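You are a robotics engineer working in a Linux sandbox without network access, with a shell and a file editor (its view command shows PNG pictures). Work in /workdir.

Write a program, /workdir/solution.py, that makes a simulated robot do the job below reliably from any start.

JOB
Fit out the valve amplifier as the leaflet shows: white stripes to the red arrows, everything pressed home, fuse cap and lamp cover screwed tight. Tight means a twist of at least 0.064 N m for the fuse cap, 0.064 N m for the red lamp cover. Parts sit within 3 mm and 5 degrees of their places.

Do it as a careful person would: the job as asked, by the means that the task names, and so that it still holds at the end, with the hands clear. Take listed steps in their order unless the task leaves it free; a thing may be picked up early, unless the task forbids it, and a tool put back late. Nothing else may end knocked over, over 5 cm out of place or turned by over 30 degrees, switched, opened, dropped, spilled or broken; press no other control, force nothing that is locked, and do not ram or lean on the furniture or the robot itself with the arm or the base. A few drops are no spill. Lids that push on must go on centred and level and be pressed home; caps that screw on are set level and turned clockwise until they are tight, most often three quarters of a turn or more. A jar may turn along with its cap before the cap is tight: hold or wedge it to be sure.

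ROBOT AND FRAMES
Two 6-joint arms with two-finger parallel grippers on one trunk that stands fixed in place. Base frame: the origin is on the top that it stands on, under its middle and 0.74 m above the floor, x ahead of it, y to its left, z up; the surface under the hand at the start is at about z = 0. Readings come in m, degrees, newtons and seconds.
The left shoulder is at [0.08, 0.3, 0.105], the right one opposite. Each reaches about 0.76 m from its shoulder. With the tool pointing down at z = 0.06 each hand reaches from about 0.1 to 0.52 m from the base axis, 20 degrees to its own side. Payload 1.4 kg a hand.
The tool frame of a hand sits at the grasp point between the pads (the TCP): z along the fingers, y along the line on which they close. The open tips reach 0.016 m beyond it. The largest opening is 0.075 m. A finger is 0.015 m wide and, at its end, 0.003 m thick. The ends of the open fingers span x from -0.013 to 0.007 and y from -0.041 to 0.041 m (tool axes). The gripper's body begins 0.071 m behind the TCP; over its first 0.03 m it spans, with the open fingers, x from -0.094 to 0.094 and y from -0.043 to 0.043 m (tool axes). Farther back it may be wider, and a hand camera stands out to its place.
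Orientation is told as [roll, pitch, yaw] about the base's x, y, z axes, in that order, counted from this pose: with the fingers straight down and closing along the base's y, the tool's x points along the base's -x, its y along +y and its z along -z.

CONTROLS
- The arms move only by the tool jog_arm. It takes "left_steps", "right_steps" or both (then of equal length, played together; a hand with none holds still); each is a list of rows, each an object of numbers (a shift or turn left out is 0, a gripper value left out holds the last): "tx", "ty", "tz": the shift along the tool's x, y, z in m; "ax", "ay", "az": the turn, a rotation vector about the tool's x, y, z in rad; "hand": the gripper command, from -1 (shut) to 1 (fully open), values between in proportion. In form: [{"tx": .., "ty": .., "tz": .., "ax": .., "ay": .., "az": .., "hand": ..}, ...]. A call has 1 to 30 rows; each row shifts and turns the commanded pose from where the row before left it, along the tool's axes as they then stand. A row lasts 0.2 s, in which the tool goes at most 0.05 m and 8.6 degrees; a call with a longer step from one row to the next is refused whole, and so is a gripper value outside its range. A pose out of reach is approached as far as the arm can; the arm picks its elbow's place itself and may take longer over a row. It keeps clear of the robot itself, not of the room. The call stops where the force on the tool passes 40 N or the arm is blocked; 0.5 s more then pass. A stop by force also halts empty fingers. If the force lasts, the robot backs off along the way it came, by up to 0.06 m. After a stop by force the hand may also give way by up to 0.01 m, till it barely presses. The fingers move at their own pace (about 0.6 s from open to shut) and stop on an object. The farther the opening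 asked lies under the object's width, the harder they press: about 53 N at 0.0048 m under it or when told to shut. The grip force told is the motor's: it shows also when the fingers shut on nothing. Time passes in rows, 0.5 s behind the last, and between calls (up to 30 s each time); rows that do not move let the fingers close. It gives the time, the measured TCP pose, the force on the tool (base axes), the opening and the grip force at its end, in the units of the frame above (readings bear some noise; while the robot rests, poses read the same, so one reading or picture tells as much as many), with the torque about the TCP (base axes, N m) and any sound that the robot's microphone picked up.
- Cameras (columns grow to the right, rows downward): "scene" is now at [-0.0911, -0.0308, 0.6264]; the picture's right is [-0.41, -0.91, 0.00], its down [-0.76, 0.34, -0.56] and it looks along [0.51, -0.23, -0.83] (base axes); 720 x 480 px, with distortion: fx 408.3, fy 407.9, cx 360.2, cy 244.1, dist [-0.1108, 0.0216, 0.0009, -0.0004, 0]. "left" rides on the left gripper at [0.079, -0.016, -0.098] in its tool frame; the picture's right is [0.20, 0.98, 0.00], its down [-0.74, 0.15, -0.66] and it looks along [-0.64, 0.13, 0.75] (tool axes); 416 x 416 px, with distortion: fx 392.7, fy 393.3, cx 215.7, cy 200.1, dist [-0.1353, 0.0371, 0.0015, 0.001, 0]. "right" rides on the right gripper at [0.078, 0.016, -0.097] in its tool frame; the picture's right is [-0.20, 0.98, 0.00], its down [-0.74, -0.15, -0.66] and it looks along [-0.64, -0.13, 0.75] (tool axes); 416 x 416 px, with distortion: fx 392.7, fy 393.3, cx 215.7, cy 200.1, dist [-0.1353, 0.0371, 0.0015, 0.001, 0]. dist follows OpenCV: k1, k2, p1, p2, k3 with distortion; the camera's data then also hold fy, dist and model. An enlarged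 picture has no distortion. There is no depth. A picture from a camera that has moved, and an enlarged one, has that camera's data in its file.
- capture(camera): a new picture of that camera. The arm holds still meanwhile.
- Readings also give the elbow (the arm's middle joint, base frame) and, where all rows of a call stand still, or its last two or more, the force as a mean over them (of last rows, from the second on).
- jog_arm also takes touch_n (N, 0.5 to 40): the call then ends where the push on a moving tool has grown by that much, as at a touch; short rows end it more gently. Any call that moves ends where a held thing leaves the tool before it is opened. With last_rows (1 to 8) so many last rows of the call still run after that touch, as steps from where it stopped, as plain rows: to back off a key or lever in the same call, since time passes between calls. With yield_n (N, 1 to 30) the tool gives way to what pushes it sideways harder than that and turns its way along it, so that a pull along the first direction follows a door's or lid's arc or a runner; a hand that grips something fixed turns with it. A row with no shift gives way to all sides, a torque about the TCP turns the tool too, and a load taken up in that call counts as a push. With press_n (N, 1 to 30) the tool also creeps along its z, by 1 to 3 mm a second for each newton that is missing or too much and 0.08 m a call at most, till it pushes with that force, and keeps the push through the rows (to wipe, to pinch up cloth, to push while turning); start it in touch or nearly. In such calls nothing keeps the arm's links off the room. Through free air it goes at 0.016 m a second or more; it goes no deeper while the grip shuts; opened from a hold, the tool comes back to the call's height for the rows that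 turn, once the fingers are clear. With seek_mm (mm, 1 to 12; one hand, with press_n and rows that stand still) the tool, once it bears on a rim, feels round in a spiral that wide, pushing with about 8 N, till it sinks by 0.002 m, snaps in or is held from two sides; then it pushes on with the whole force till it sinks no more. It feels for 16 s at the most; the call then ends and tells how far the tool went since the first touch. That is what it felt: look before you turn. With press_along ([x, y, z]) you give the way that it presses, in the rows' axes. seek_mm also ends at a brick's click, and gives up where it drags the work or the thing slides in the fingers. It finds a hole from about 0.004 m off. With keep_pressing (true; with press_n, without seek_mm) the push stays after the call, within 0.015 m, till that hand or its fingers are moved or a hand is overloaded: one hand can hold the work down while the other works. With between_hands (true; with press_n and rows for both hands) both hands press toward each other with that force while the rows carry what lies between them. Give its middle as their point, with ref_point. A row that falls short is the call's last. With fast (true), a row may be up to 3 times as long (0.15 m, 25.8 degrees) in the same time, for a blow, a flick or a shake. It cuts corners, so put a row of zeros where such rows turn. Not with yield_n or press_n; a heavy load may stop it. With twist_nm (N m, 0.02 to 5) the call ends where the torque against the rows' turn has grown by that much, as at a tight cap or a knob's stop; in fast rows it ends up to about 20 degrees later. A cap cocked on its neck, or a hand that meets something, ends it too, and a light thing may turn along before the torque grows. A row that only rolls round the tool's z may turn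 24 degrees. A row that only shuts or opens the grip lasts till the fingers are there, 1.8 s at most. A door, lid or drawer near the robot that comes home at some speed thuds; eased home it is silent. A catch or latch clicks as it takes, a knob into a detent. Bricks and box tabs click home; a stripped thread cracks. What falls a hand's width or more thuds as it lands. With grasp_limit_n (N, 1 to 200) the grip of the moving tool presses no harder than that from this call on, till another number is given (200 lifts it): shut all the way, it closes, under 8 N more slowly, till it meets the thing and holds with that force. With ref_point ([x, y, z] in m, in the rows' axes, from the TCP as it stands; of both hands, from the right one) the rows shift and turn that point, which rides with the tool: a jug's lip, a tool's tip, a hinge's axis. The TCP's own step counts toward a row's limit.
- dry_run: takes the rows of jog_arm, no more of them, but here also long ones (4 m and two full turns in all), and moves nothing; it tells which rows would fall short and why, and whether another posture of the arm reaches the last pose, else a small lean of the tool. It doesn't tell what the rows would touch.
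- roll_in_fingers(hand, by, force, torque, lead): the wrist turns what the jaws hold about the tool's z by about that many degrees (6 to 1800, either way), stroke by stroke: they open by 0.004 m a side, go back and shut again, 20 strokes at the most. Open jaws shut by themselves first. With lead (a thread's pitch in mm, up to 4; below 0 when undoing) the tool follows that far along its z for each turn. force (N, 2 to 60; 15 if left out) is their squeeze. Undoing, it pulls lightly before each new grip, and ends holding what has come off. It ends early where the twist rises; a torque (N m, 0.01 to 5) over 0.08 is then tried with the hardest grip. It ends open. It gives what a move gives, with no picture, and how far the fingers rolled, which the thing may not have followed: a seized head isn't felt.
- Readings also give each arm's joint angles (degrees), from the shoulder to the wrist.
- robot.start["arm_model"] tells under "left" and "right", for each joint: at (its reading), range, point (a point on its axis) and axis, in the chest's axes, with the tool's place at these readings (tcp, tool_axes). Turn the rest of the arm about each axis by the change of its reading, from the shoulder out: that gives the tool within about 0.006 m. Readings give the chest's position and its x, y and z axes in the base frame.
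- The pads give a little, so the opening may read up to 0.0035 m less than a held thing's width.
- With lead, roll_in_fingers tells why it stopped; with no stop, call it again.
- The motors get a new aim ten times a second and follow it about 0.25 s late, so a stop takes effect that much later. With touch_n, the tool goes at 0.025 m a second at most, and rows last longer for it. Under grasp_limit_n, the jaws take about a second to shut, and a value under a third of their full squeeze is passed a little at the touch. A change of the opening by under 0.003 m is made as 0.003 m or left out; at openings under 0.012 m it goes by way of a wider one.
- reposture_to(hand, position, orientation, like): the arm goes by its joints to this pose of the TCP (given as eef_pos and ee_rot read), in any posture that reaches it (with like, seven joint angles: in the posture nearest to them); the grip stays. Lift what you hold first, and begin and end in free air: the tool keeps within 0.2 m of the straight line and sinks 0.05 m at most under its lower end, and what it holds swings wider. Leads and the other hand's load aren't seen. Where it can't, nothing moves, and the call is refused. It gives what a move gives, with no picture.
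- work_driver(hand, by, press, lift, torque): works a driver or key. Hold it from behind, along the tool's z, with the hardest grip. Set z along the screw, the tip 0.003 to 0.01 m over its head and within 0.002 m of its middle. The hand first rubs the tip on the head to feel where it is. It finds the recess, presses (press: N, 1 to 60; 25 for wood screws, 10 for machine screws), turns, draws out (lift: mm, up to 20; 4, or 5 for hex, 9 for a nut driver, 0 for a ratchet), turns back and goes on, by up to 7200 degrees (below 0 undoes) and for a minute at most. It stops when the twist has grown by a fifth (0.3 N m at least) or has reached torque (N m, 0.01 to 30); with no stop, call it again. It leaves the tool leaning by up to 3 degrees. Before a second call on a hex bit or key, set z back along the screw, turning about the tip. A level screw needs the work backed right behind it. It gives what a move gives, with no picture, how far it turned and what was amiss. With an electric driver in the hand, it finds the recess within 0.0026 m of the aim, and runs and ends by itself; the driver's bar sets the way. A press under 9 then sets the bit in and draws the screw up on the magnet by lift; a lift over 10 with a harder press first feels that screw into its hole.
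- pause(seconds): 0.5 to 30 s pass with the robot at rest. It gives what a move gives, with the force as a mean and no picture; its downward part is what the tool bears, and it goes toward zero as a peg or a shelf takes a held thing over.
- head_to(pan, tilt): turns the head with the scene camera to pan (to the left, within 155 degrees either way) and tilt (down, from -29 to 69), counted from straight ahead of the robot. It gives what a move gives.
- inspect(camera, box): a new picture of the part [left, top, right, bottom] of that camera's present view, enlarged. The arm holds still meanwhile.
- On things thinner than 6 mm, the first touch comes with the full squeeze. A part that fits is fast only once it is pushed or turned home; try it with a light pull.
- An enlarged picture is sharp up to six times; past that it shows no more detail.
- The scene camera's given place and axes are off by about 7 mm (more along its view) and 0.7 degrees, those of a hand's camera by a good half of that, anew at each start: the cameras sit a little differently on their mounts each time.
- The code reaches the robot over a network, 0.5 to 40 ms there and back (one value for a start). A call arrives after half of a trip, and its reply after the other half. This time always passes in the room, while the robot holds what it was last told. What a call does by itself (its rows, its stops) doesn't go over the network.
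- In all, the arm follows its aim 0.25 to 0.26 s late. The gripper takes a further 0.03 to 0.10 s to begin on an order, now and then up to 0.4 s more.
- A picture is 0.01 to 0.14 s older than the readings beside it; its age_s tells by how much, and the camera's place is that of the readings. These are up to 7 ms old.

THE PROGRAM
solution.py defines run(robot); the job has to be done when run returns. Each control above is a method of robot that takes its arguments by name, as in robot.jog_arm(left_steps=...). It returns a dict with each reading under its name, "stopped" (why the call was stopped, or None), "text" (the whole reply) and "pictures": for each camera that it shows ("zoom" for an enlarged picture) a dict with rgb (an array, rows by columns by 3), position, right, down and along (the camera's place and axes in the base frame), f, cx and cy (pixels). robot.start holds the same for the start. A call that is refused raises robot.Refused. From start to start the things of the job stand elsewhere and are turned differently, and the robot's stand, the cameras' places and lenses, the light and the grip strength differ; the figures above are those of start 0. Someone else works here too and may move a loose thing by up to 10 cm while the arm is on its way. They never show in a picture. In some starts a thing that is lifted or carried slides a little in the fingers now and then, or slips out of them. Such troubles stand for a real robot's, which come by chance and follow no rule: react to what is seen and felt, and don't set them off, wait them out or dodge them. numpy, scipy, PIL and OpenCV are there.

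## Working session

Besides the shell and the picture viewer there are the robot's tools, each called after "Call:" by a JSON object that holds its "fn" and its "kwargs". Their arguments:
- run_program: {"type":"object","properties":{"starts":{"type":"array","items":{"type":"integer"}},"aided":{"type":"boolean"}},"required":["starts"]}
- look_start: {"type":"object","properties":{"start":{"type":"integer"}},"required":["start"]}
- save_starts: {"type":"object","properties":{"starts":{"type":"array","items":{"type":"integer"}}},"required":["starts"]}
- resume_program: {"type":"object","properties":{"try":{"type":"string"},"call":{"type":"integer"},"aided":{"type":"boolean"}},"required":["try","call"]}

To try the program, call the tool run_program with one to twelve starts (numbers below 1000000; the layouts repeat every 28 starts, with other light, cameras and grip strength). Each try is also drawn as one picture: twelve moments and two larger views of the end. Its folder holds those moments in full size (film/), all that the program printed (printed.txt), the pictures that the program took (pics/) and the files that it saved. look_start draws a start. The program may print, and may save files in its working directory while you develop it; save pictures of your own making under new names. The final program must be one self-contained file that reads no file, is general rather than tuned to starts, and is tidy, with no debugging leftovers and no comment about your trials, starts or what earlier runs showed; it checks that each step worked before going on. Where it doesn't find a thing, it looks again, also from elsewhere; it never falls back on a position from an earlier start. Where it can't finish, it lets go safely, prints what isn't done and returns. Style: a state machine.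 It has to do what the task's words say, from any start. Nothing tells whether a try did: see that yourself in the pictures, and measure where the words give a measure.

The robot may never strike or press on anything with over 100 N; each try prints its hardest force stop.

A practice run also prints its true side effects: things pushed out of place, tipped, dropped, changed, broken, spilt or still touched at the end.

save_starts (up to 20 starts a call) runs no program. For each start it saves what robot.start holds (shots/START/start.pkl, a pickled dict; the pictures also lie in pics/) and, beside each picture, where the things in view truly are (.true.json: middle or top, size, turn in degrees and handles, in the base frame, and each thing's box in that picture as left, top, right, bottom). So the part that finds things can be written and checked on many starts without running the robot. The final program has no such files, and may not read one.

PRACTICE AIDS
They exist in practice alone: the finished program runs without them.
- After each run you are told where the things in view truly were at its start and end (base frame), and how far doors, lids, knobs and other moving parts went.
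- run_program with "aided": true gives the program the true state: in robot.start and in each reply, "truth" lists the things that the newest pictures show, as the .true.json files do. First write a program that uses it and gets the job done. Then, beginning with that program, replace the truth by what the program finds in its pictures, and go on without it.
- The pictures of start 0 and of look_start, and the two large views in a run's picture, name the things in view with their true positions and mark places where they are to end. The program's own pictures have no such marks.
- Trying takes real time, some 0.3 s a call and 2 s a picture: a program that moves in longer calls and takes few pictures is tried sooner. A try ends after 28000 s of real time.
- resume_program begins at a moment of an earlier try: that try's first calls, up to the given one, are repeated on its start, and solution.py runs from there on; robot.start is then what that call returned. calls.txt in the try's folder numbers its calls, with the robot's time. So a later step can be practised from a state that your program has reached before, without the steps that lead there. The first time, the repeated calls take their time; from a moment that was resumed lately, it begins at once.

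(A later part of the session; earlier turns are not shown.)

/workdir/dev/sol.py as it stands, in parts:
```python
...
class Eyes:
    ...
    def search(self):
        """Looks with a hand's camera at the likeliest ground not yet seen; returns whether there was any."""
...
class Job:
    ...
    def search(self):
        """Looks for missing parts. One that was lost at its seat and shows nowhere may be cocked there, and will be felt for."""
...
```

View /tmp/a.png

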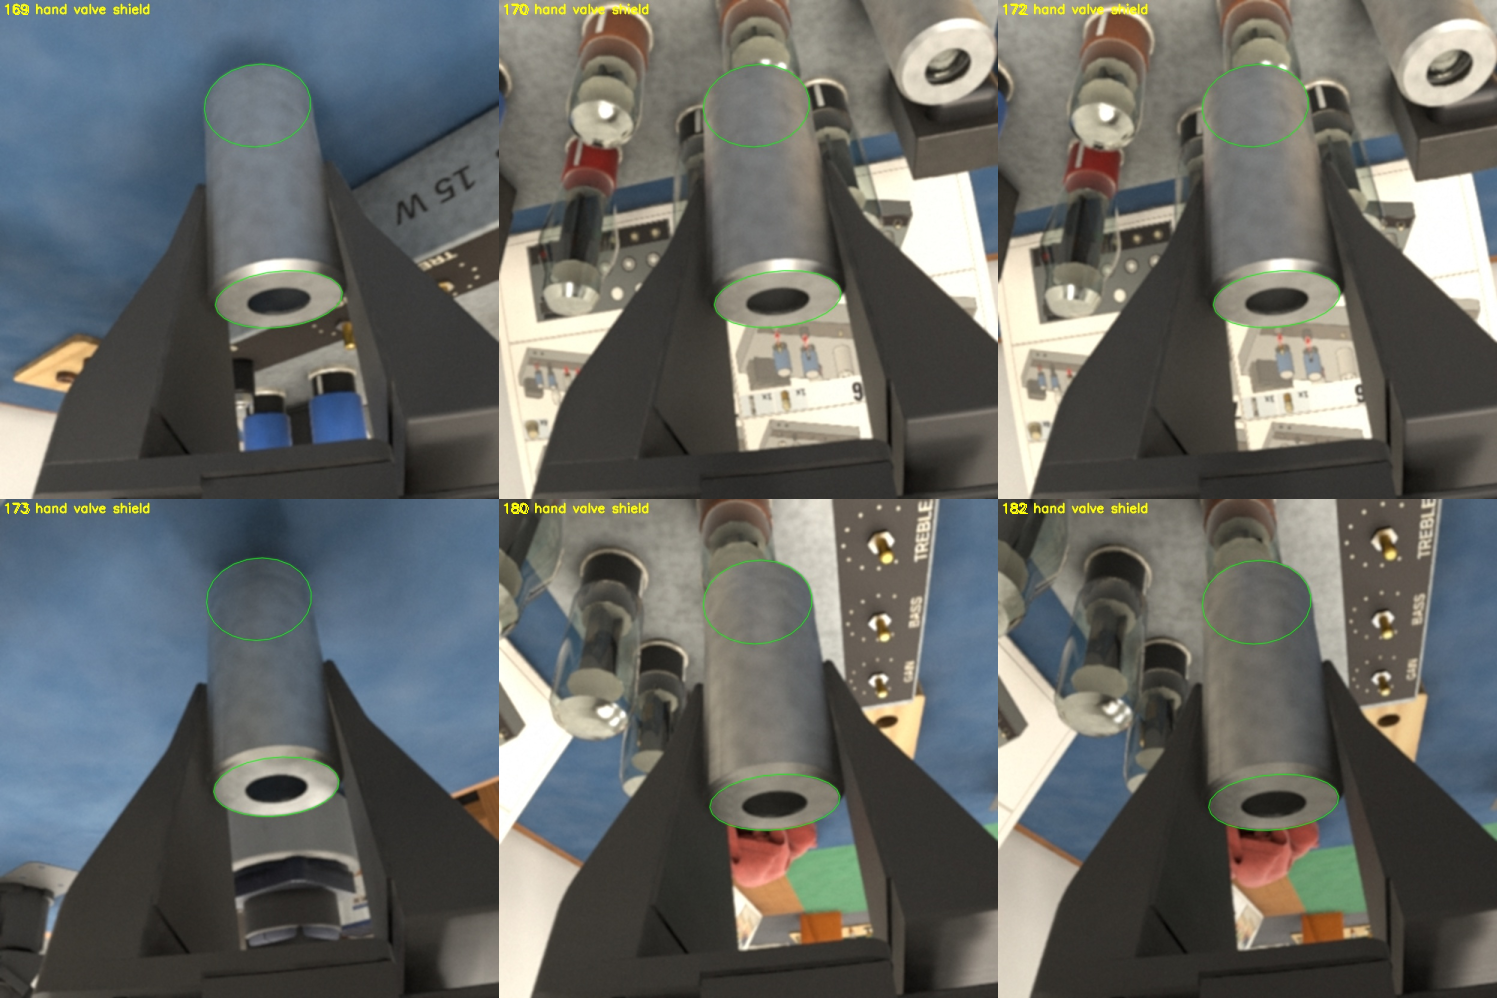

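```bash
cd /workdir; cat src/20_calibration.py
```

```text
# ----------------------------------------------------------------------------
# Pictures, and the calibration of arms and cameras against the chassis
# ----------------------------------------------------------------------------

DECK_Z, SOCKET_Z = 0.0555, 0.059
FRONT_SOCKETS = [(-0.002, y) for y in (0.136, 0.074, 0.012, -0.062, -0.124)]
BACK_SOCKETS = [(0.062, y) for y in (0.096, 0.034, -0.032)]
SHAFTS = [(-0.0635, y) for y in (0.150, 0.098, 0.046, -0.006)]
PIN_HOLES = [(0.00875 * np.cos(a), 0.00875 * np.sin(a)) for a in np.arange(22.5, 360, 45) * DEG]
DIAL_DOTS = [(0.017 * np.cos(a), 0.017 * np.sin(a)) for a in np.arange(-120, 121, 30) * DEG]
FINGERTIP = np.array([(5.6, 0.16, 15.2), (-4.7, 0.16, 15.2), (-31.7, 0.16, -12), (5.6, 7.4, -12), (5.6, 2.7, 15.2)]) * MM


class Picture:
    """A picture with its lens and the best known pose of its camera."""

    def __init__(self, camera, data):
        self.camera, self.rgb = camera, np.asarray(data["rgb"])
        self.size = np.array(self.rgb.shape[1::-1])
        self.focal = np.array([data["f"], data.get("fy", data["f"])])
        self.centre = np.array([data["cx"], data["cy"]])
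        self.distortion = np.asarray(data.get("dist", np.zeros(5)), float)
        left, _, right = np.linalg.svd(np.column_stack([data["right"], data["down"], data["along"]]))
        self.told = pose(left @ right, data["position"])
        self.frame = self.told

    def project(self, points, frame=None):
        """Pixels of points; far outside of the picture for points that the camera cannot see."""
        frame = self.frame if frame is None else frame
        local = (np.asarray(points) - frame[:3, 3]) @ frame[:3, :3]
        depth = np.maximum(local[..., 2], 1e-4)
        x, y = local[..., 0] / depth, local[..., 1] / depth
        square = x * x + y * y
        if self.distortion.any():
            k1, k2, p1, p2 = self.distortion[:4]
            gain = 1 + np.minimum(square, 2.5) * (k1 + k2 * np.minimum(square, 2.5))
            x, y = (x * gain + 2 * p1 * x * y + p2 * (square + 2 * x * x),
                    y * gain + 2 * p2 * x * y + p1 * (square + 2 * y * y))
        pixels = np.stack([x, y], -1) * self.focal + self.centre
        return np.where(((local[..., 2] > 0.01) & (square < 3))[..., None], pixels, -1e4)

    def rays(self, pixels):
        lens = np.array([[self.focal[0], 0, self.centre[0]], [0, self.focal[1], self.centre[1]], [0, 0, 1]])
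        flat = cv2.undistortPointsIter(np.reshape(pixels, (-1, 1, 2)).astype(float), lens, self.distortion,
                                       None, None, (cv2.TERM_CRITERIA_COUNT, 20, 0))[:, 0]
        return np.column_stack([flat, np.ones(len(flat))]) @ self.frame[:3, :3].T

    def on_level(self, pixels, z):
        rays = self.rays(pixels)
        return self.frame[:3, 3] + rays * (z - self.frame[2, 3]) / rays[:, 2:]

    def holds(self, pixels, border=1):
        return np.all((pixels >= border) & (pixels <= self.size - 1 - border), -1)

    def scale_at(self, point):
        """Metres for each pixel at that point."""
        return np.linalg.norm(point - self.frame[:3, 3], axis=-1) / self.focal[0]


def sample(image, pixels):
    """Image values at an array of pixels, interpolated."""
    flat = pixels.reshape(-1, 2).astype(np.float32)
    width = 1024
    padded = np.pad(flat, ((0, width - len(flat) % width), (0, 0))).reshape(-1, width, 2)
    values = cv2.remap(image, padded, None, cv2.INTER_LINEAR, borderMode=cv2.BORDER_REPLICATE)
    return values.reshape((-1,) + image.shape[2:])[:len(flat)].reshape(pixels.shape[:-1] + image.shape[2:])


def level_grid(x_range, y_range, z, step):
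    x, y = np.meshgrid(np.arange(*x_range, step), np.arange(*y_range, step), indexing="ij")
    return np.stack([x, y, np.full(x.shape, z)], -1)


def peak_of(scores):
    """Best score and its place between the cells, or None where that lies on the border."""
    i, j = np.unravel_index(np.argmax(scores), scores.shape)
    if not (0 < i < scores.shape[0] - 1 and 0 < j < scores.shape[1] - 1):
        return None
    place = []
    for k, (a, b, c) in ((i, scores[i - 1:i + 2, j]), (j, scores[i, j - 1:j + 2])):
        place.append(k + 0.5 * (a - c) / min(a - 2 * b + c, -1e-9))
    return scores[i, j], np.array(place)


def pattern(half, step, ground, discs):
    """A square drawing of discs, each given as x, y, radius and shade."""
    cells = np.arange(-round(half / step), round(half / step) + 1) * step
    drawing = np.full((len(cells), len(cells)), ground, np.float32)
    for x, y, radius, shade in discs:
        cover = np.clip((radius - np.hypot(cells[:, None] - x, cells - y)) / (1.5 * step) + 0.5, 0, 1)
        drawing += (cover * (shade - drawing)).astype(np.float32)
    return drawing


def find_pattern(picture, grey, frame, centre, drawing, step, reach, least):
    """The pixel at which a flat pattern shows that is expected round a point of the frame."""
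    cells = np.arange(-(len(drawing) // 2 + round(reach / step)), len(drawing) // 2 + round(reach / step) + 1) * step
    grid = np.stack(np.broadcast_arrays(cells[:, None], cells, 0.0), -1) + centre
    pixels = picture.project(apply(frame, grid))
    patch = sample(grey, pixels)
    found = peak_of(cv2.matchTemplate(patch, drawing, cv2.TM_CCOEFF_NORMED))
    if found is None or found[0] < least or patch.std() < 6:
        return None
    pixel = picture.project(apply(frame, centre + np.append(found[1] - round(reach / step), 0) * step))
    return pixel if picture.holds(pixel, 0.6 * step * len(drawing) / 2 / picture.scale_at(apply(frame, centre))) else None


def chassis_marks(picture, chassis, screens, reach=None):
    """Points of the chassis and their pixels: whole sockets and dials within a reach, else single holes and dots."""
    grey = picture.rgb.min(2).astype(np.float32)
    if reach:
        step = 0.0006
        socket = pattern(0.019, step, 0.5, [(0, 0, 0.0158, 1), (0, 0, 0.0042, 0), (-0.004, 0, 0.002, 0)]
                         + [(x, y, 0.0014, 0.1) for x, y in PIN_HOLES])
        dial = cv2.GaussianBlur(pattern(0.019, step, 0, [(x, y, 0.0014, 1) for x, y in DIAL_DOTS]), (0, 0), 1)
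        wanted = [((x, y, SOCKET_Z), socket, 0.7) for x, y in FRONT_SOCKETS + BACK_SOCKETS]
        wanted += [((x, y, DECK_Z), dial, 0.45) for x, y in SHAFTS]
    else:
        step, reach = 0.0003, 0.0018
        hole = cv2.GaussianBlur(pattern(0.0027, step, 1, [(0, 0, 0.0014, 0)]), (0, 0), 1)
        dot = cv2.GaussianBlur(pattern(0.003, step, 0, [(0, 0, 0.001, 1)]), (0, 0), 1.3)
        wanted = [((x + u, y + v, SOCKET_Z), hole, 0.8) for x, y in FRONT_SOCKETS + BACK_SOCKETS for u, v in PIN_HOLES]
        wanted += [((x + u, y + v, DECK_Z), dot, 0.8) for x, y in SHAFTS for u, v in DIAL_DOTS]
    points, pixels = [], []
    eye, places = picture.frame[:3, 3], apply(chassis, [centre for centre, _, _ in wanted]) + 0.002 * UP
    shows = (unit(eye - places)[:, 2] > 0.2) & picture.holds(picture.project(places), 0) & ~screens.hide(eye, places)
    for centre, drawing, least in itertools.compress(wanted, shows):
        pixel = find_pattern(picture, grey, chassis, np.array(centre), drawing, step, reach, least)
        if pixel is not None:
            points.append(centre)
            pixels.append(pixel)
    return np.reshape(points, (-1, 3)), np.reshape(pixels, (-1, 2))


class Calibration:
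    """A Kalman filter over the chassis' pose, the cameras' mounts, the arms' roots and the errors of the joints.

    Each camera also has a passing error that is forgotten as its joints move on, so that
    the latest look at the chassis counts most while the arm stays near that posture.
    """

    PASSING = {"scene": np.array([3e-4] * 3 + [0.03 * DEG] * 3), "arm": np.array([0.1, 0.045, 0.04, 0.09, 0.09, 0.07]) * DEG}
    MOUNT_SPREAD = [0.0025, 0.003, 0.005] + [0.3 * DEG] * 3

    def __init__(self, start):
        blocks = {"chassis": ([0, 0, 0], [0.02, 0.02, 0.05]), "rack": ([0, 0, 0], [0, 0, 0]),
                  "scene mount": ([0] * 6, [0.005, 0.005, 0.015] + [0.6 * DEG] * 3),
                  "scene passing": ([0] * 6, self.PASSING["scene"])}
        self.nominal_mount, self.joints, self.play, self.local = {}, {}, {}, dict.fromkeys(SIDES, 0.0)
        for side in SIDES:
            blocks[side + " mount"] = ([0] * 6, self.MOUNT_SPREAD)
            blocks[side + " root"] = ([0, 0, 0, 0, -0.57 * DEG, 0], [0.012, 0.006, 0.004, 0.25 * DEG, 0.27 * DEG, 0])
            blocks[side + " zero"] = ([0] * 6, np.array([0.6, 0.35, 0.35, 2.2, 1.8, 2.5]) * DEG)
            blocks[side + " flex"] = (np.array([0, 0.04, 0.03, 0.33, 0.33, 0]) * DEG, np.array([0, 0.02, 0.025, 0.14, 0.14, 0]) * DEG)
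            blocks[side + " play"] = (np.array([0.12, 0.03, 0.02, 0.02, 0.05, 0.04]) * DEG,
                                      np.array([0.06, 0.02, 0.02, 0.04, 0.05, 0.05]) * DEG)
            blocks[side + " sag"] = (np.array([0, 0, 0, 0.11, 0.15, 0]) * DEG, np.array([0, 0, 0, 0.05, 0.06, 0]) * DEG)
            blocks[side + " passing"] = ([0] * 6, self.PASSING["arm"])
            tool = read_tool(start, side)
            self.nominal_mount[side] = inverse(tool) @ Picture(side, start["pictures"][side]).told
            self.joints[side], self.play[side] = joints_for(side, tool, TOLD_ROOTS), np.zeros(6)
        ends = np.cumsum([len(mean) for mean, _ in blocks.values()])
        self.at = {name: np.arange(end - len(blocks[name][0]), end) for name, end in zip(blocks, ends)}
        self.adopt(np.concatenate([mean for mean, _ in blocks.values()]).astype(float),
                   np.diag(np.concatenate([spread for _, spread in blocks.values()]) ** 2 + 1e-14))

    def adopt(self, state, covariance):
        self.state, self.covariance = state, covariance
        TRUE_ROOTS.update(self.roots(state))

    def roots(self, state):
        return {side: TOLD_ROOTS[side] @ from_step(state[self.at[side + " root"]]) for side in SIDES}

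    @property
    def chassis(self):
        return flat_pose(*self.state[self.at["chassis"]])

    def forget(self, block, kept, spread):
        index = self.at[block]
        self.state[index] *= kept
        gain = np.ones(len(self.state))
        gain[index] = kept
        self.covariance *= np.outer(gain, gain)
        self.covariance[index, index] += (1 - np.square(kept)) * np.square(spread)

    def place_chassis(self, x, y, yaw):
        self.forget("chassis", 0.0, [0.015, 0.015, 0.04])
        self.state[self.at["chassis"]] = x, y, yaw

    def head_moved(self):
        self.forget("scene passing", 0.0, self.PASSING["scene"])

    def arm_moved(self, side, joints):
        change = joints - self.joints[side]
        self.joints[side] = joints
        self.play[side] = np.clip(self.play[side] - change / (0.15 * DEG), -1, 1)
        self.forget(side + " passing", np.exp(-abs(change) / (12 * DEG)), self.PASSING["arm"])

    def joint_errors(self, side, torques, state=None):
        state = self.state if state is None else state
        zero, flex, play, sag, passing = (state[self.at[f"{side} {name}"]] for name in ("zero", "flex", "play", "sag", "passing"))
        return zero + flex * torques + play * self.play[side] + sag * np.tanh(torques / 0.1) + passing + self.local[side]

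    def true_joints(self, side, read):
        return read + self.joint_errors(side, gravity_torques(side, read))

    def read_joints(self, side, true):
        rough = true - self.joint_errors(side, gravity_torques(side, true))
        return true - self.joint_errors(side, gravity_torques(side, rough))

    def mount(self, side, state=None):
        state = self.state if state is None else state
        return self.nominal_mount[side] @ from_step(state[self.at[side + " mount"]])

    def camera_model(self, picture):
        """The camera's true pose as a function of the filter's state."""
        side = picture.camera
        if side == "scene":
            return lambda state: picture.told @ from_step(state[self.at["scene mount"]] + state[self.at["scene passing"]])
        read = joints_for(side, picture.told @ inverse(self.nominal_mount[side]), TOLD_ROOTS)
        torques = gravity_torques(side, read)
        return lambda state: tool_pose(side, read + self.joint_errors(side, torques, state), self.roots(state)) @ self.mount(side, state)

    def locate(self, picture):
        picture.frame = self.camera_model(picture)(self.state)

    def fitted(self, picture, camera, points, pixels, noise):
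        """State, covariance and pixel misses after taking in where points show; camera gives its pose among them for a state."""
        used = np.concatenate([index for name, index in self.at.items() if name.startswith((picture.camera, "chassis", "rack"))])
        state, weights = self.state.copy(), np.ones(len(points))
        for turn in range(4):
            frame = camera(state)
            if turn < 2:
                moves = np.zeros((6, len(state)))
                moves[:, used] = step_between(frame, np.array([camera(state + 1e-5 * e) for e in np.eye(len(state))[used]])).T / 1e-5
            expected, pixel_slopes = slopes(lambda step: picture.project(points, frame @ from_step(step)), np.zeros(6))
            misses = np.linalg.norm(pixels - expected, axis=1)
            if turn:
                weights = 1 / (1 + (misses / (2.5 * noise)) ** 2) ** 2
            scale = (np.sqrt(weights) / noise)[:, None]
            rows, triangle = np.linalg.qr((pixel_slopes * scale[..., None]).reshape(-1, 6))
            measure = triangle @ moves
            gain = np.linalg.solve(measure @ self.covariance @ measure.T + np.eye(len(measure)), measure @ self.covariance).T
            state = self.state + gain @ (rows.T @ ((pixels - expected) * scale).ravel() + measure @ (state - self.state))
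        covariance = self.covariance - gain @ measure @ self.covariance
        return state, (covariance + covariance.T) / 2, misses

    def take_in(self, picture, screens, reach=None):
        """Refines the calibration from a picture of the chassis; returns how many marks agree."""
        camera = self.camera_model(picture)

        def over_chassis(state):
            return inverse(flat_pose(*state[self.at["chassis"]])) @ camera(state)

        self.locate(picture)
        chassis, count = self.chassis, 0
        scale = picture.scale_at(chassis[:3, 3] + UP * DECK_Z)
        for search in ([reach, 0.004] if reach else []):
            points, pixels = chassis_marks(picture, chassis, screens, search)
            if not len(points):
                break
            state = self.fitted(picture, over_chassis, points, pixels, max(0.0008 / scale, 0.5))[0]
            picture.frame, chassis = camera(state), flat_pose(*state[self.at["chassis"]])
        points, pixels = chassis_marks(picture, chassis, screens)
        if len(points) >= 5:
            noise = max(0.00015 / scale, 0.35)
            state, covariance, misses = self.fitted(picture, over_chassis, points, pixels, noise)
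            count = int(np.sum(misses < 2.5 * noise))
            if count >= max(5, 0.6 * len(points)):
                self.adopt(state, covariance)
            else:
                count = 0
        self.locate(picture)
        return count

    def seek_chassis(self, picture, screens):
        """Takes in a picture in which the chassis may stand elsewhere by now; returns whether it does."""
        place, ends = self.state[self.at["chassis"]], [(0, -0.15, 0), (0, 0.15, 0)]
        before, kept = apply(self.chassis, ends), (self.state.copy(), self.covariance.copy())
        for turn, shift in itertools.product((0, -6 * DEG, 6 * DEG), [0 * UP, *(0.025 * circle(6))]):
            self.place_chassis(*(place + shift + turn * UP))
            found = self.take_in(picture, screens, 0.018) >= 12
            if found and np.linalg.norm(apply(self.chassis, ends) - before, axis=1).max() > 0.003:
                self.fix_chassis()
                return True
            self.adopt(*map(np.copy, kept))
            if found:
                break
        return False

    def take_in_rack(self, picture, rack, holes, pixels, doubt):
        """Refines the calibration and the rack's pose, which may be off by the doubt, from its holes; None if they disagree."""
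        camera, noise = self.camera_model(picture), max(0.0003 / picture.scale_at(rack[:3, 3]), 0.5)
        self.forget("rack", 0.0, [doubt, doubt, doubt / 0.15])
        self.forget(picture.camera + " passing", 0.9, 4 * self.PASSING["scene" if picture.camera == "scene" else "arm"])

        def moved(state):
            return rack @ flat_pose(*state[self.at["rack"]])

        state, covariance, misses = self.fitted(picture, lambda state: inverse(moved(state)) @ camera(state), holes, pixels, noise)
        if np.median(misses) > 3 * noise:
            return None
        self.adopt(state, covariance)
        self.locate(picture)
        return moved(state)

    def take_in_fingertips(self, pictures, opening):
        """Refines a hand camera's mount from the open fingers, which are dark in all of its pictures."""
        lens, side, half, reach = pictures[0], pictures[0].camera, 26, 14
        shade = np.minimum(np.max([picture.rgb.max(2) for picture in pictures], 0), 110).astype(np.float32)
        state, covariance = self.state, self.covariance
        for _ in range(2):
            tips, pixels = [], []
            for outline in ((FINGERTIP + (0, opening / 2, 0)) * (1, sign, 1) for sign in (-1, 1)):
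                corners = lens.project(outline, self.mount(side, state))
                centre = np.round(corners[0] + (0, 15))
                drawing = np.full((8 * (2 * half + 1),) * 2, 255, np.uint8)
                cv2.fillPoly(drawing, [np.round(8 * (corners - centre + half) + 3.5).astype(np.int32)], 0)
                drawing = cv2.resize(drawing, None, fx=1 / 8, fy=1 / 8, interpolation=cv2.INTER_AREA).astype(np.float32)
                patch = cv2.getRectSubPix(shade, (2 * (half + reach) + 1,) * 2, tuple(centre))
                found = peak_of(cv2.matchTemplate(patch, drawing, cv2.TM_CCOEFF_NORMED))
                if found and found[0] > 0.85:
                    tips.append(outline[0])
                    pixels.append(corners[0] + found[1][::-1] - reach)
            if len(tips) < 2:
                return False
            state, covariance, _ = self.fitted(lens, functools.partial(self.mount, side), np.array(tips), np.array(pixels), 0.6)
        self.adopt(state, covariance)
        return True

    def take_in_level(self, picture, point, level):
        """Corrects an arm's height, till it moves elsewhere, by a point known to lie at a level; returns the change of its pose."""
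        side, before = picture.camera, inverse(picture.frame)
        joints = self.true_joints(side, self.joints[side])
        raised = shifted(tool_pose(side, joints), 0.4 * np.clip(level - point[2], -0.007, 0.007) * UP)
        self.local[side] = self.local[side] + np.nan_to_num(joints_for(side, raised) - joints)
        self.locate(picture)
        return picture.frame @ before

    def fix_chassis(self):
        """From now on the chassis is where it is now thought to be, and all else is told against it."""
        index = self.at["chassis"]
        shared = self.covariance[:, index]
        self.covariance = self.covariance - shared @ np.linalg.solve(shared[index], shared.T) + 1e-14 * np.eye(len(self.state))


def read_tool(reply, side):
    turn = Rotation.from_euler("xyz", reply[side + "_ee_rot"], degrees=True).as_matrix()
    return pose(turn @ TOOL_DOWN, reply[side + "_eef_pos"])


def find_chassis(picture):
    """The chassis' x, y and yaw from its eight white sockets in a wide picture, or None."""
    step = 0.003
    grid = level_grid((0.0, 0.8), (-0.8, 0.8), SOCKET_Z, step)
    pixels = picture.project(grid)
    grey = sample(picture.rgb.min(2).astype(np.float32), pixels) * picture.holds(pixels)
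    socket = pattern(0.024, step, 0.5, [(0, 0, 0.0158, 1), (0, 0, 0.005, 0.4)])
    match = cv2.matchTemplate(np.pad(grey.astype(np.float32), len(socket) // 2), socket, cv2.TM_CCOEFF_NORMED)
    match = cv2.dilate(np.clip(np.nan_to_num(match), 0, 1), np.ones((2, 2))) ** 2
    best = (0.0, None)
    for yaw in np.arange(-45, 45.1, 1.5) * DEG:
        offsets = np.round(np.array(FRONT_SOCKETS + BACK_SOCKETS) @ axis_turn(2, yaw)[:2, :2].T / step).astype(int)
        total = sum(np.roll(match, -offset, (0, 1)) for offset in offsets)
        cell = np.unravel_index(np.argmax(total), total.shape)
        best = max(best, (total[cell], (*grid[cell][:2], yaw)), key=lambda entry: entry[0])
    return best[1] if best[0] > 2.5 else None
```

```bash
cd /workdir; cat dev/rec.py; sed -n 1,16p runs/044_start105/log.txt | cut -c1-250; sed -n 1,8p runs/044_start104/log.txt | cut -c1-250
```

```text
from data import *
KIND={k.name:k for k in KINDS+[FUSE_POST,LAMP_POST]}
def recs(pattern,tags=None,kinds=None):
    out=[]
    for f in sorted(glob.glob('/workdir/runs/'+pattern+'/m/*.pkl')):
        d=pickle.load(open(f,'rb'))
        if (tags and d['tag'] not in tags) or (kinds and not any(k in d['kind'] for k in kinds)): continue
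        d['p']=thaw(d['pic']); d['name']=f.split('/')[3].replace('start','')+'#'+f[-7:-4]; out.append(d)
    return out
def bench_for(d):
    TRUE_ROOTS.update(d.get('roots',TOLD_ROOTS))
    B=Bench(d['chassis']); B.rack,B.tray,B.leaflet=d['rack'],d['tray'],d['leaflet']; B.parts=[Part(KIND[n],f,quality=q,fitted=x) for n,f,q,x in d['parts']]; return B
def sight_for(d,B=None):
    B=B or bench_for(d); return Sight(d['p'],d['gains'],Screens(bodies_for(d,B,d['p'].camera)+[s.corners() for p in B.parts if p.sure for s in p.solids()]))
def unroll(p,frame,zr,half,res=.00008):
    """picture resampled on the plane through the axis that faces the camera"""
    F=along_axis(frame[:3,2],frame[:3,3],p.frame[:3,3]-frame[:3,3])
    z,y=np.meshgrid(np.arange(*zr,res),np.arange(-half,half,res))
    return np.ascontiguousarray(sample(p.rgb,p.project(apply(F,np.stack([0*y,y,z],-1))))[...,::-1])
def overlay(d,kind,frame,s,size=460,text=''):
    p=d['p']; loc,_=CONTOURS[kind].edges(apply(inverse(frame),p.frame[:3,3]),max(kind.radius/MM/14,.4)); P=apply(frame,loc); ok=s.sees(P); px=p.project(P[ok] if ok.any() else P)
    c=(px.min(0)+px.max(0))/2; k=size/(np.ptp(px,axis=0).max()*1.15+10); M=np.array([[k,0,size/2-k*c[0]],[0,k,size/2-k*c[1]]])
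    im=cv2.warpAffine(p.rgb[...,::-1].copy(),M,(size,size),flags=cv2.INTER_CUBIC); im=(255*(im/255)**.75).astype(np.uint8)
    for x in (px-c)*k+size/2: cv2.circle(im,tuple(np.round(x*16).astype(int)),12,(0,255,0),-1,cv2.LINE_AA,4)
    cv2.putText(im,d['name']+' '+text,(3,14),0,.45,(0,255,255)); return im
def shape_of(d):
    k=KIND[d['kind']]; return FUSE_IN_STAND if k is FUSE and abs(d['frame'][2,3]-TRAY_TOP)<.003 and d['tag']!='hand' else k
  39 prepare cpu 2.5 
  40 check_chassis cpu 0.2 
  50    rack scene n 6 True el 56 d [-1.2 -1. ] -0.1 cam moved [0.4 0.  0.5] [ 0. -0. -0.]
  50 survey cpu 23.4 ['cream knob', 'valve shield'] unseen 813
  74    tipped loose fuse cap q 0.69 tilt 25 [  64.  -300.1   10.4]
  74 search cpu 2.5 [] unseen 716
  74 search cpu 0.0 [] unseen 716
  74 choose cpu 3.2 === valve shield at [ 136.8 -144.4   18.4] stands 0 may_seat 0 cost 9.4 right
  82    check #1 q 0.83 moved [ 0.6  1.  -0.8] stripe 0 or 0 
  87    check #2 q 0.65 moved [69.3 -8.6 -0.6] stripe 0 or 0 
  91    check #3 q 0.82 moved [-2.7  1.1 -0.9] stripe 0 or 0 
  98    check #4 q 0.84 moved [-0.1  0.   0.8] stripe 0 or 0 
 104    check #5 q 0.13 moved [0. 0. 0.] stripe 0 or 0 
 104    GIVE UP valve shield [ 134.2 -144.    17.1]
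 104 TROUBLE in approach : no valve shield shows where it was expected
 104 recover cpu 0.0 
  41 prepare cpu 2.7 
  42 check_chassis cpu 0.1 
  50    rack scene n 6 True el 56 d [-1.6 -5.1] -0.1 cam moved [0.4 0.1 0.5] [ 0. -0.  0.]
  50 survey cpu 23.1 ['cream knob', 'valve shield', 'fuse cap'] unseen 835
  75 search cpu 1.3 ['cream knob', 'valve shield'] unseen 737
  78 search cpu 1.0 ['cream knob', 'valve shield'] unseen 665
  82 search cpu 0.4 ['cream knob', 'valve shield'] unseen 629
  84 search cpu 0.7 ['cream knob'] unseen 585
```

```bash
cd /workdir; grep -c "heard: pop" runs/*/log.txt | grep -v ":0"; python3 - <<'E'
import re
for run,pick in (('044_start105',(3,4,5,6,7,8,9,10,11,12,13,14)),('044_start100',(0,1,2)),('044_start111',(0,1,2))):
    L=open(f'runs/{run}/log.txt').read().split('\n')
    ks=[n for n,l in enumerate(L) if 'heard: pop' in l]
    print(run,len(ks))
    for k in pick:
        if k>=len(ks): break
        n=ks[k]
        a=n
        while not re.search('cpu',L[a]): a-=1
        print('--',k)
        for l in L[a:n+3]:
            if 'inhand' in l: continue
            print(l[:110])
E
```

```text
runs/025_start1/log.txt:3
runs/025_start18/log.txt:2
runs/026_start18/log.txt:1
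runs/034_start0/log.txt:3
runs/034_start1/log.txt:1
runs/039_start5/log.txt:1
runs/040_start31/log.txt:1
runs/040_start37/log.txt:7
runs/040_start46/log.txt:1
runs/044_start100/log.txt:1
runs/044_start103/log.txt:2
runs/044_start105/log.txt:16
runs/044_start108/log.txt:4
runs/044_start111/log.txt:3
044_start105 16
-- 3
1564 approach cpu 0.4 
1571    settled in 4.9 s [-0.1 -0.8 -0.5]
1572    take w 25.9 miss [ 0.4 -0.9 -1.2] F [-6.3 -1.8  0.1] toolz [  8.9 -12.2 -98.9] lean 8
1573    ! jog_arm heard: pop
1573 grasp cpu 0.4 
-- 4
1668 carry cpu 0.1 -> SEAT [-2. 74. 55.] toolz [ 28.1   1.9 -95.9]
1677    hover miss [-3.4 -2.4 -3.2]
1688    hover miss [-2.2 -1.2 -1.1]
1689    stir 3.7 from [-3.7 72.3 76.6] F [-0.8  2.   5.9]
1697    push 8.0 foot [-4.1 72.1 58.6] F [2.1 1.7 5.1]
1702    hover miss [-0.6 -0.9 -2.7]
1704    stir 3.7 from [-2.8 72.6 58.6] F [1.4 1.2 7.3]
1712    ! jog_arm heard: pop
1712    push 8.0 foot [-3.8 72.2 57.3] F [0.3 0.4 9.4]
1712    lower -> True foot [-3.8 72.2 57.3] aim [-2. 74. 55.]
-- 5
1752 approach cpu 0.4 
1757    settled in 3.6 s [-1.2 -1.5  0. ]
1758    take w 25.7 miss [-0.1 -0.4 -0.3] F [-0.2 -0.9 -0.6] toolz [ 10.1 -10.4 -98.9] lean 8
1759    ! jog_arm heard: pop
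1759 grasp cpu 0.4 
-- 6
1817 carry cpu 0.1 -> SEAT [-2. 74. 55.] toolz [ -6.3  27.7 -95.9]
1826    hover miss [-2.7 -2.9 -3.5]
1837    hover miss [-2.4 -0.6 -3.7]
1839    stir 2.9 from [-3.9 73.4 76.5] F [1.6 1.3 7.5]
1846    push 8.0 foot [-3.3 71.3 58.3] F [0.4 0.9 7.4]
1851    hover miss [-1.1 -1.7 -3.7]
1853    stir 2.9 from [-3.1 72.5 58.6] F [-0.2 -1.5  6.5]
1861    push 8.0 foot [-3.  72.2 57.9] F [1.5 1.2 9.5]
1861    stir 2.9 from [-3.  72.2 57.9] F [1.5 1.2 9.5]
1868    push 8.0 foot [-2.5 72.6 55.2] F [ 2.5  2.8 11.2]
1868    lower -> True foot [-2.5 72.6 55.2] aim [-2. 74. 55.]
1870    ! jog_arm heard: pop
1870    push 9.0 foot [-2.6 73.  55. ] F [ 1.3  0.5 12.7]
1870 TROUBLE in insert : the valve shield has loosened what is under it
-- 7
1916 approach cpu 0.4 
1919    take w 25.9 miss [-0.6  0.3 -0.6] F [ 0.4 -0.7  0.8] toolz [ 27.2 -30.6 -91.2] lean 24
1920    ! jog_arm heard: pop
1920 grasp cpu 0.4 
-- 8
2050 carry cpu 0.1 -> SEAT [-2. 74. 55.] toolz [ 28.7   2.2 -95.8]
2059    hover miss [-3.4 -2.2 -5.3]
2069    hover miss [-1.4 -1.8 -4.3]
2071    stir 2.3 from [-3.6 72.8 76.6] F [1.4 0.5 7.8]
2078    push 8.0 foot [-4.2 72.4 58.8] F [0.6 0.6 4.9]
2084    hover miss [-0.8 -0.7 -1.8]
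2086    stir 2.3 from [-2.5 72.8 58.6] F [-0.1 -0.4  6.1]
2093    ! jog_arm heard: pop
2093    push 8.0 foot [-3.5 73.  57.5] F [0.2 0.7 5.4]
2093    lower -> True foot [-3.5 73.  57.5] aim [-2. 74. 55.]
-- 9
2143 carry cpu 0.1 -> SEAT [-2. 12. 55.] toolz [ 19.7  21.6 -95.6]
2151    hover miss [-3.5 -0.5 -3.5]
2162    hover miss [-2.7 -1.3 -3.8]
2164    stir 2.9 from [-4.5 11.2 77. ] F [ 1.8 -0.8  6. ]
2171    push 8.0 foot [-4.5  9.8 59. ] F [0.  1.1 6.6]
2176    hover miss [-2.4 -0.4 -2.8]
2178    stir 2.9 from [-4.5 11.2 58.7] F [-0.3  0.2  8.2]
2186    ! jog_arm heard: pop
2186    push 8.0 foot [-4.2 10.6 58. ] F [-3.2 -0.9 10.1]
2186    lower -> True foot [-4.2 10.6 58. ] aim [-2. 12. 55.]
-- 10
2238 carry cpu 0.1 -> SEAT [-2. 12. 55.] toolz [ -0.   28.8 -95.8]
2246    hover miss [-5.1 -2.2 -4.1]
2258    hover miss [-2.6 -0.4 -2.2]
2259    stir 2.3 from [-4.2 11.2 77. ] F [1.6 0.3 6. ]
2267    push 8.0 foot [-3.7  9.3 58.8] F [0.5 0.5 4.3]
2272    hover miss [-2.1 -0.6 -3.5]
2274    stir 2.3 from [-4.2 10.8 58.7] F [ 0.1 -0.9  8. ]
2282    ! jog_arm heard: pop
2282    push 8.0 foot [-3.5  9.6 57.9] F [-1.1  2.1 11. ]
2282    lower -> True foot [-3.5  9.6 57.9] aim [-2. 12. 55.]
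-- 11
2327 approach cpu 0.4 
2334    settled in 5.1 s [ 0.2 -1.8 -1.7]
2335    take w 26.1 miss [ 0.4 -0.7 -1.5] F [0.7 1.5 3.6] toolz [ 53.6  11.8 -83.6] lean 32
2336    ! jog_arm heard: pop
2336 grasp cpu 0.4 
-- 12
2448 carry cpu 0.2 -> SEAT [-2. 12. 55.] toolz [ 20.9 -17.4 -96.2]
2456    hover miss [-3.7 -2.6 -6.1]
2467    hover miss [-1.8 -0.9 -4.7]
2475    hover miss [-1.8 -1.  -4.1]
2477    stir 1.9 from [-3.7 10.9 58.4] F [ 0.7 -0.7  7.9]
2484    push 8.0 foot [-2.5 11.8 55.6] F [ 1.1  0.6 11.1]
2484    lower -> True foot [-2.5 11.8 55.6] aim [-2. 12. 55.]
2486    ! jog_arm heard: pop
2486    push 9.0 foot [-2.5 11.5 55.3] F [ 0.7  2.1 11.8]
2486 TROUBLE in insert : the valve shield has loosened what is under it
-- 13
2529 carry cpu 0.1 -> SEAT [-2. 12. 55.] toolz [ 27.1   7.6 -96. ]
2538    hover miss [-3.3 -2.6 -5.6]
2548    hover miss [-1.2 -2.  -4.6]
2557    hover miss [-1.4 -1.3 -3.3]
2559    stir 1.7 from [-3.7 10.7 58.6] F [0.2 0.6 9.2]
2567    ! jog_arm heard: pop
2567    push 8.0 foot [-2.7 10.5 55.3] F [1.1 0.2 9.6]
2567    lower -> True foot [-2.7 10.5 55.3] aim [-2. 12. 55.]
-- 14
2610 carry cpu 0.2 -> SEAT [-2. 12. 55.] toolz [-10.   41.7 -90.4]
2619    hover miss [-3.3 -1.  -6. ]
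2630    hover miss [-2.6 -0.6 -4. ]
2632    stir 1.5 from [-4.5 11.3 76.8] F [1.  0.4 7.2]
2639    push 8.0 foot [-3.2  8.6 58.7] F [1.  2.1 6.7]
2644    hover miss [-1.4 -1.6 -4. ]
2646    stir 1.5 from [-3.7 10.7 58.8] F [ 1.9 -1.9  7.9]
2654    ! jog_arm heard: pop
2654    push 8.0 foot [-3.2  9.1 57.7] F [ 0.2  1.3 10.6]
2654    lower -> True foot [-3.2  9.1 57.7] aim [-2. 12. 55.]
044_start100 1
-- 0
1161 carry cpu 0.2 -> SEAT [-2. 12. 55.] toolz [ 24.   13.6 -96.1]
1166    hover miss [-0.3 -0.2  0.8]
1176    hover miss [ 0.1 -0.2 -0. ]
1184    hover miss [-1.  -0.   0.2]
1186    stir 4.9 from [-1.3 12.  58.9] F [2.4 0.4 8.7]
1193    push 8.0 foot [-2.8 12.3 56.1] F [ 3.4 -0.5  9.2]
1193    lower -> True foot [-2.8 12.3 56.1] aim [-2. 12. 55.]
1194    push 9.0 foot [-2.9 12.4 55.9] F [ 0.1 -1.   8.6]
1196    push 18.0 foot [-3.6 12.5 54.9] F [ 0.  -1.2 17.2]
1197    ! jog_arm heard: snap
1197    push 23.0 foot [-4.7 11.6 53. ] F [ 1.7 -2.9 22.7]
1200    ! jog_arm heard: pop
1200 insert cpu 0.9 
1200    CONFIRM #136 valve shield q 0.60 d [ 0.1 -0.1  1.5] tilt 0.3  
044_start111 3
-- 0
1016 carry cpu 0.2 -> SEAT [-2. 74. 55.] toolz [ 26.8   0.1 -96.3]
1023    hover miss [ 0.7 -0.2 -0.6]
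1034    hover miss [-0.2 -0.3 -3.2]
1042    hover miss [ 0.3  0.3 -2.4]
1044    stir 4.9 from [-1.6 74.5 59.4] F [ 1.2 -0.4  8.8]
1051    push 8.0 foot [-3.2 74.4 56.8] F [ 0.5 -0.3  5.2]
1051    lower -> True foot [-3.2 74.4 56.8] aim [-2. 74. 55.]
1053    push 9.0 foot [-3.5 74.7 56.7] F [ 2.2 -0.3  7.6]
1054    ! jog_arm heard: pop
1054    push 18.0 foot [-4.4 74.7 55.4] F [ 0.2 -2.2 15.6]
1054 TROUBLE in insert : the valve shield has loosened what is under it
-- 1
1094 approach cpu 0.3 
1099    settled in 3.8 s [-0.4  0.4  1.8]
1100    take w 25.8 miss [-0.4  0.3  1.6] F [-0.7  0.9  0.8] toolz [ 20.2 -20.3 -95.8] lean 16
1101    ! jog_arm heard: pop
1101 grasp cpu 0.4 
-- 2
1159 carry cpu 0.4 -> SEAT [-2. 74. 55.] toolz [ 13.4  23.8 -96.2]
1164    hover miss [ 0.4 -2.1 -0.7]
1175    hover miss [-0.8 -0.3  1.6]
1183    hover miss [-0.6  0.1  0.1]
1185    stir 3.7 from [-2.4 73.9 59.8] F [ 2.  -0.8  6.1]
1192    push 8.0 foot [-2.9 74.2 56.8] F [ 1.3 -0.1  5.9]
1192    lower -> True foot [-2.9 74.2 56.8] aim [-2. 74. 55.]
1194    push 9.0 foot [-3.1 74.5 56.6] F [ 0.2 -0.7  6.7]
1195    push 18.0 foot [-3.7 74.3 55.9] F [-0.2 -1.  14.6]
1196    push 23.0 foot [-4.1 74.  55.2] F [ 1.7 -0.8 19.8]
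1197    ! jog_arm heard: pop
1198    ! jog_arm heard: snap
1199 insert cpu 0.5 
```

```bash
cd /workdir; grep -n -A14 "^1200    ! jog_arm heard: pop" runs/044_start100/log.txt | cut -c1-140; echo; grep -n -A22 "^1197    ! jog_arm heard: pop" runs/044_start111/log.txt | cut -c1-140; echo; grep -n -B6 -A6 "heard: pop" runs/044_start103/log.txt | cut -c1-140; ls runs/044_start105 runs/044_start105/film | head -40; grep -n "" runs/044_start105/calls.txt | sed -n 1,5p | cut -c1-300
```

```text
564:1200    ! jog_arm heard: pop
565-1200 insert cpu 0.9 
566-1200    CONFIRM #136 valve shield q 0.60 d [ 0.1 -0.1  1.5] tilt 0.3  
567-1200 confirm cpu 0.3 
568-1200 choose cpu 0.0 
569-1202    CONFIRM #137 valve shield q 0.57 d [ 0.6 -1.4  1.6] tilt 0.7  
570-1207    hover miss [ 0.7 -0.3  1.2]
571-1210    push 9 foot [ -3.8  11.2 126.8] F [-0.4 -0.2  8.6]
572-1211    push 18 foot [ -6.1  11.1 125.8] F [ 0.2 -1.3 17.2]
573-1212    ! jog_arm heard: snap
574-1212    push 25 foot [ -4.2  11.2 123.8] F [ 3.1 -2.3 24.2]
575-1215 press cpu 0.4 
576-1215    CONFIRM #138 valve shield q 0.60 d [-0.2 -0.3  0.6] tilt 0.3  
577-1215 confirm cpu 0.2 
578-1215 choose cpu 0.2 === white fuse at [ -72.6 -260.1   23.4] stands 1 may_seat 1 cost 0.8 right

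608:1197    ! jog_arm heard: pop
609-1198    ! jog_arm heard: snap
610-1199 insert cpu 0.5 
611-1199    CONFIRM #148 valve shield q 0.62 d [ 0.3 -0.1  2. ] tilt 0.6  
612-1199 confirm cpu 0.3 
613-1199 choose cpu 0.0 
614-1201    CONFIRM #149 valve shield q 0.53 d [0.6 0.3 1.9] tilt 0.4  
615-1208    hover miss [ 1.5 -0.5 -0.5]
616-1210    push 9 foot [ -2.9  74.  126.7] F [-1.  -0.9  6.3]
617-1212    push 18 foot [ -4.4  72.6 125.2] F [-1.1 -0.6 13. ]
618-1213    ! jog_arm heard: snap
619-1213    push 25 foot [ -2.7  74.5 124.6] F [ 0.8 -1.6 20.7]
620-1216 press cpu 0.4 
621-1216    CONFIRM #150 valve shield q 0.57 d [-0.2 -0.1  0.9] tilt 0.4  
622-1216 confirm cpu 0.2 
623-1216 choose cpu 1.0 === valve shield at [ 214.  -328.8   17.1] stands 0 may_seat 1 cost 4.3 right
624-1220    check #151 q 0.75 moved [-0.2  1.7  0.3] stripe 0 or 1 
625-1223    check #152 q 0.69 moved [ 1. -2. -1.] stripe 0 or 1 
626-1223    level -1.8 -> [ 0.  -0.   0.7]
627-1223 approach cpu 0.8 
628-1229    settled in 5.2 s [0.9 1.7 2.3]
629-1230    take w 33.8 miss [1.3 1.4 1. ] F [ 0.3 -0.1  1. ] toolz [ 46.8 -14.6 -87.2] lean 120
630-1231    inhand #153 q 0.53 reg 0 stripe 0 d [0.1 0.4 0. ] [-0.5  0.  -0. ] foot [ 163.8 -310.6   45.2] 

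311- 598    hover miss [-0.4  0.7 -0. ]
312- 600    lower -> True foot [ -2.2 134.6  46.2] aim [ -2.2 135.8  45. ]
313- 601    push 9.0 foot [ -2.6 134.8  45.7] F [-0.2  0.1  9.1]
314- 603    push 18.0 foot [ -3.2 135.2  44.9] F [ 0.2  0.1 16.5]
315- 604    ! jog_arm heard: snap
316- 604    push 23.0 foot [ -4.4 135.6  43.7] F [-1.3  2.  21.2]
317: 607    ! jog_arm heard: pop
318- 607 insert cpu 0.5 
319- 607    CONFIRM #75 short valve q 0.52 d [-0.4 -0.1  0.2] tilt 1.0  stripe 1 0.2
320- 607 confirm cpu 0.3 
321- 607 choose cpu 0.0 
322- 609    ! jog_arm heard: snap
323- 609    CONFIRM #76 short valve q 0.58 d [-0.6 -0.1  0.4] tilt 0.7  stripe 1 0.8
--
331- 626 recover cpu 0.0 
332- 626 search cpu 0.0 [] unseen 530
333- 626 choose cpu 0.8 === short valve at [ -2.2 135.8  83. ] stands 1 may_seat 1 cost 0.6 left
334- 629    check #77 q 0.55 moved [-0.4 -0.6  0.1] stripe 1 or 1 
335- 629 approach cpu 0.4 
336- 632    take w 26.6 miss [-0.8 -0.3  0.4] F [-1.  -0.5  1.6] toolz [ 25.2  14.1 -95.7] lean 16
337: 633    ! jog_arm heard: pop
338- 633    inhand #78 q 0.45 reg 12 stripe 1 d [-2.  -0.5  0.2] [-0.2  1.3 -0.4] foot [ -0.4 135.   69.3] 
339- 633 grasp cpu 0.4 
340- 635 carry cpu 0.1 -> SEAT [ -2. 136.  45.] toolz [ 21.8  13.5 -96.7]
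341- 635    inhand #79 q 0.48 reg 12 stripe 1 d [-0.3 -0.  -0.2] [-0.   0.   0.1] foot [ -2.6 134.1  71. ] 
342- 635    holder [ -2.  135.7  55.5] d [ 0.  -0.3  0. ]
343- 640    hover miss [1.1 0.  0.8]
runs/044_start105:
calls.txt
film
film.png
log.txt
m
pics
printed.txt
solution.py

runs/044_start105/film:
00_0s.png
01_50s.png
02_204s.png
03_405s.png
04_677s.png
05_1030s.png
06_1370s.png
07_1887s.png
08_2092s.png
09_2320s.png
10_2580s.png
11_2810s.png
1:1 2.9 s jog_arm
2:2 5.5 s jog_arm
3:3 6.6 s head_to
4:4 6.6 s capture
5:5 6.6 s inspect
```

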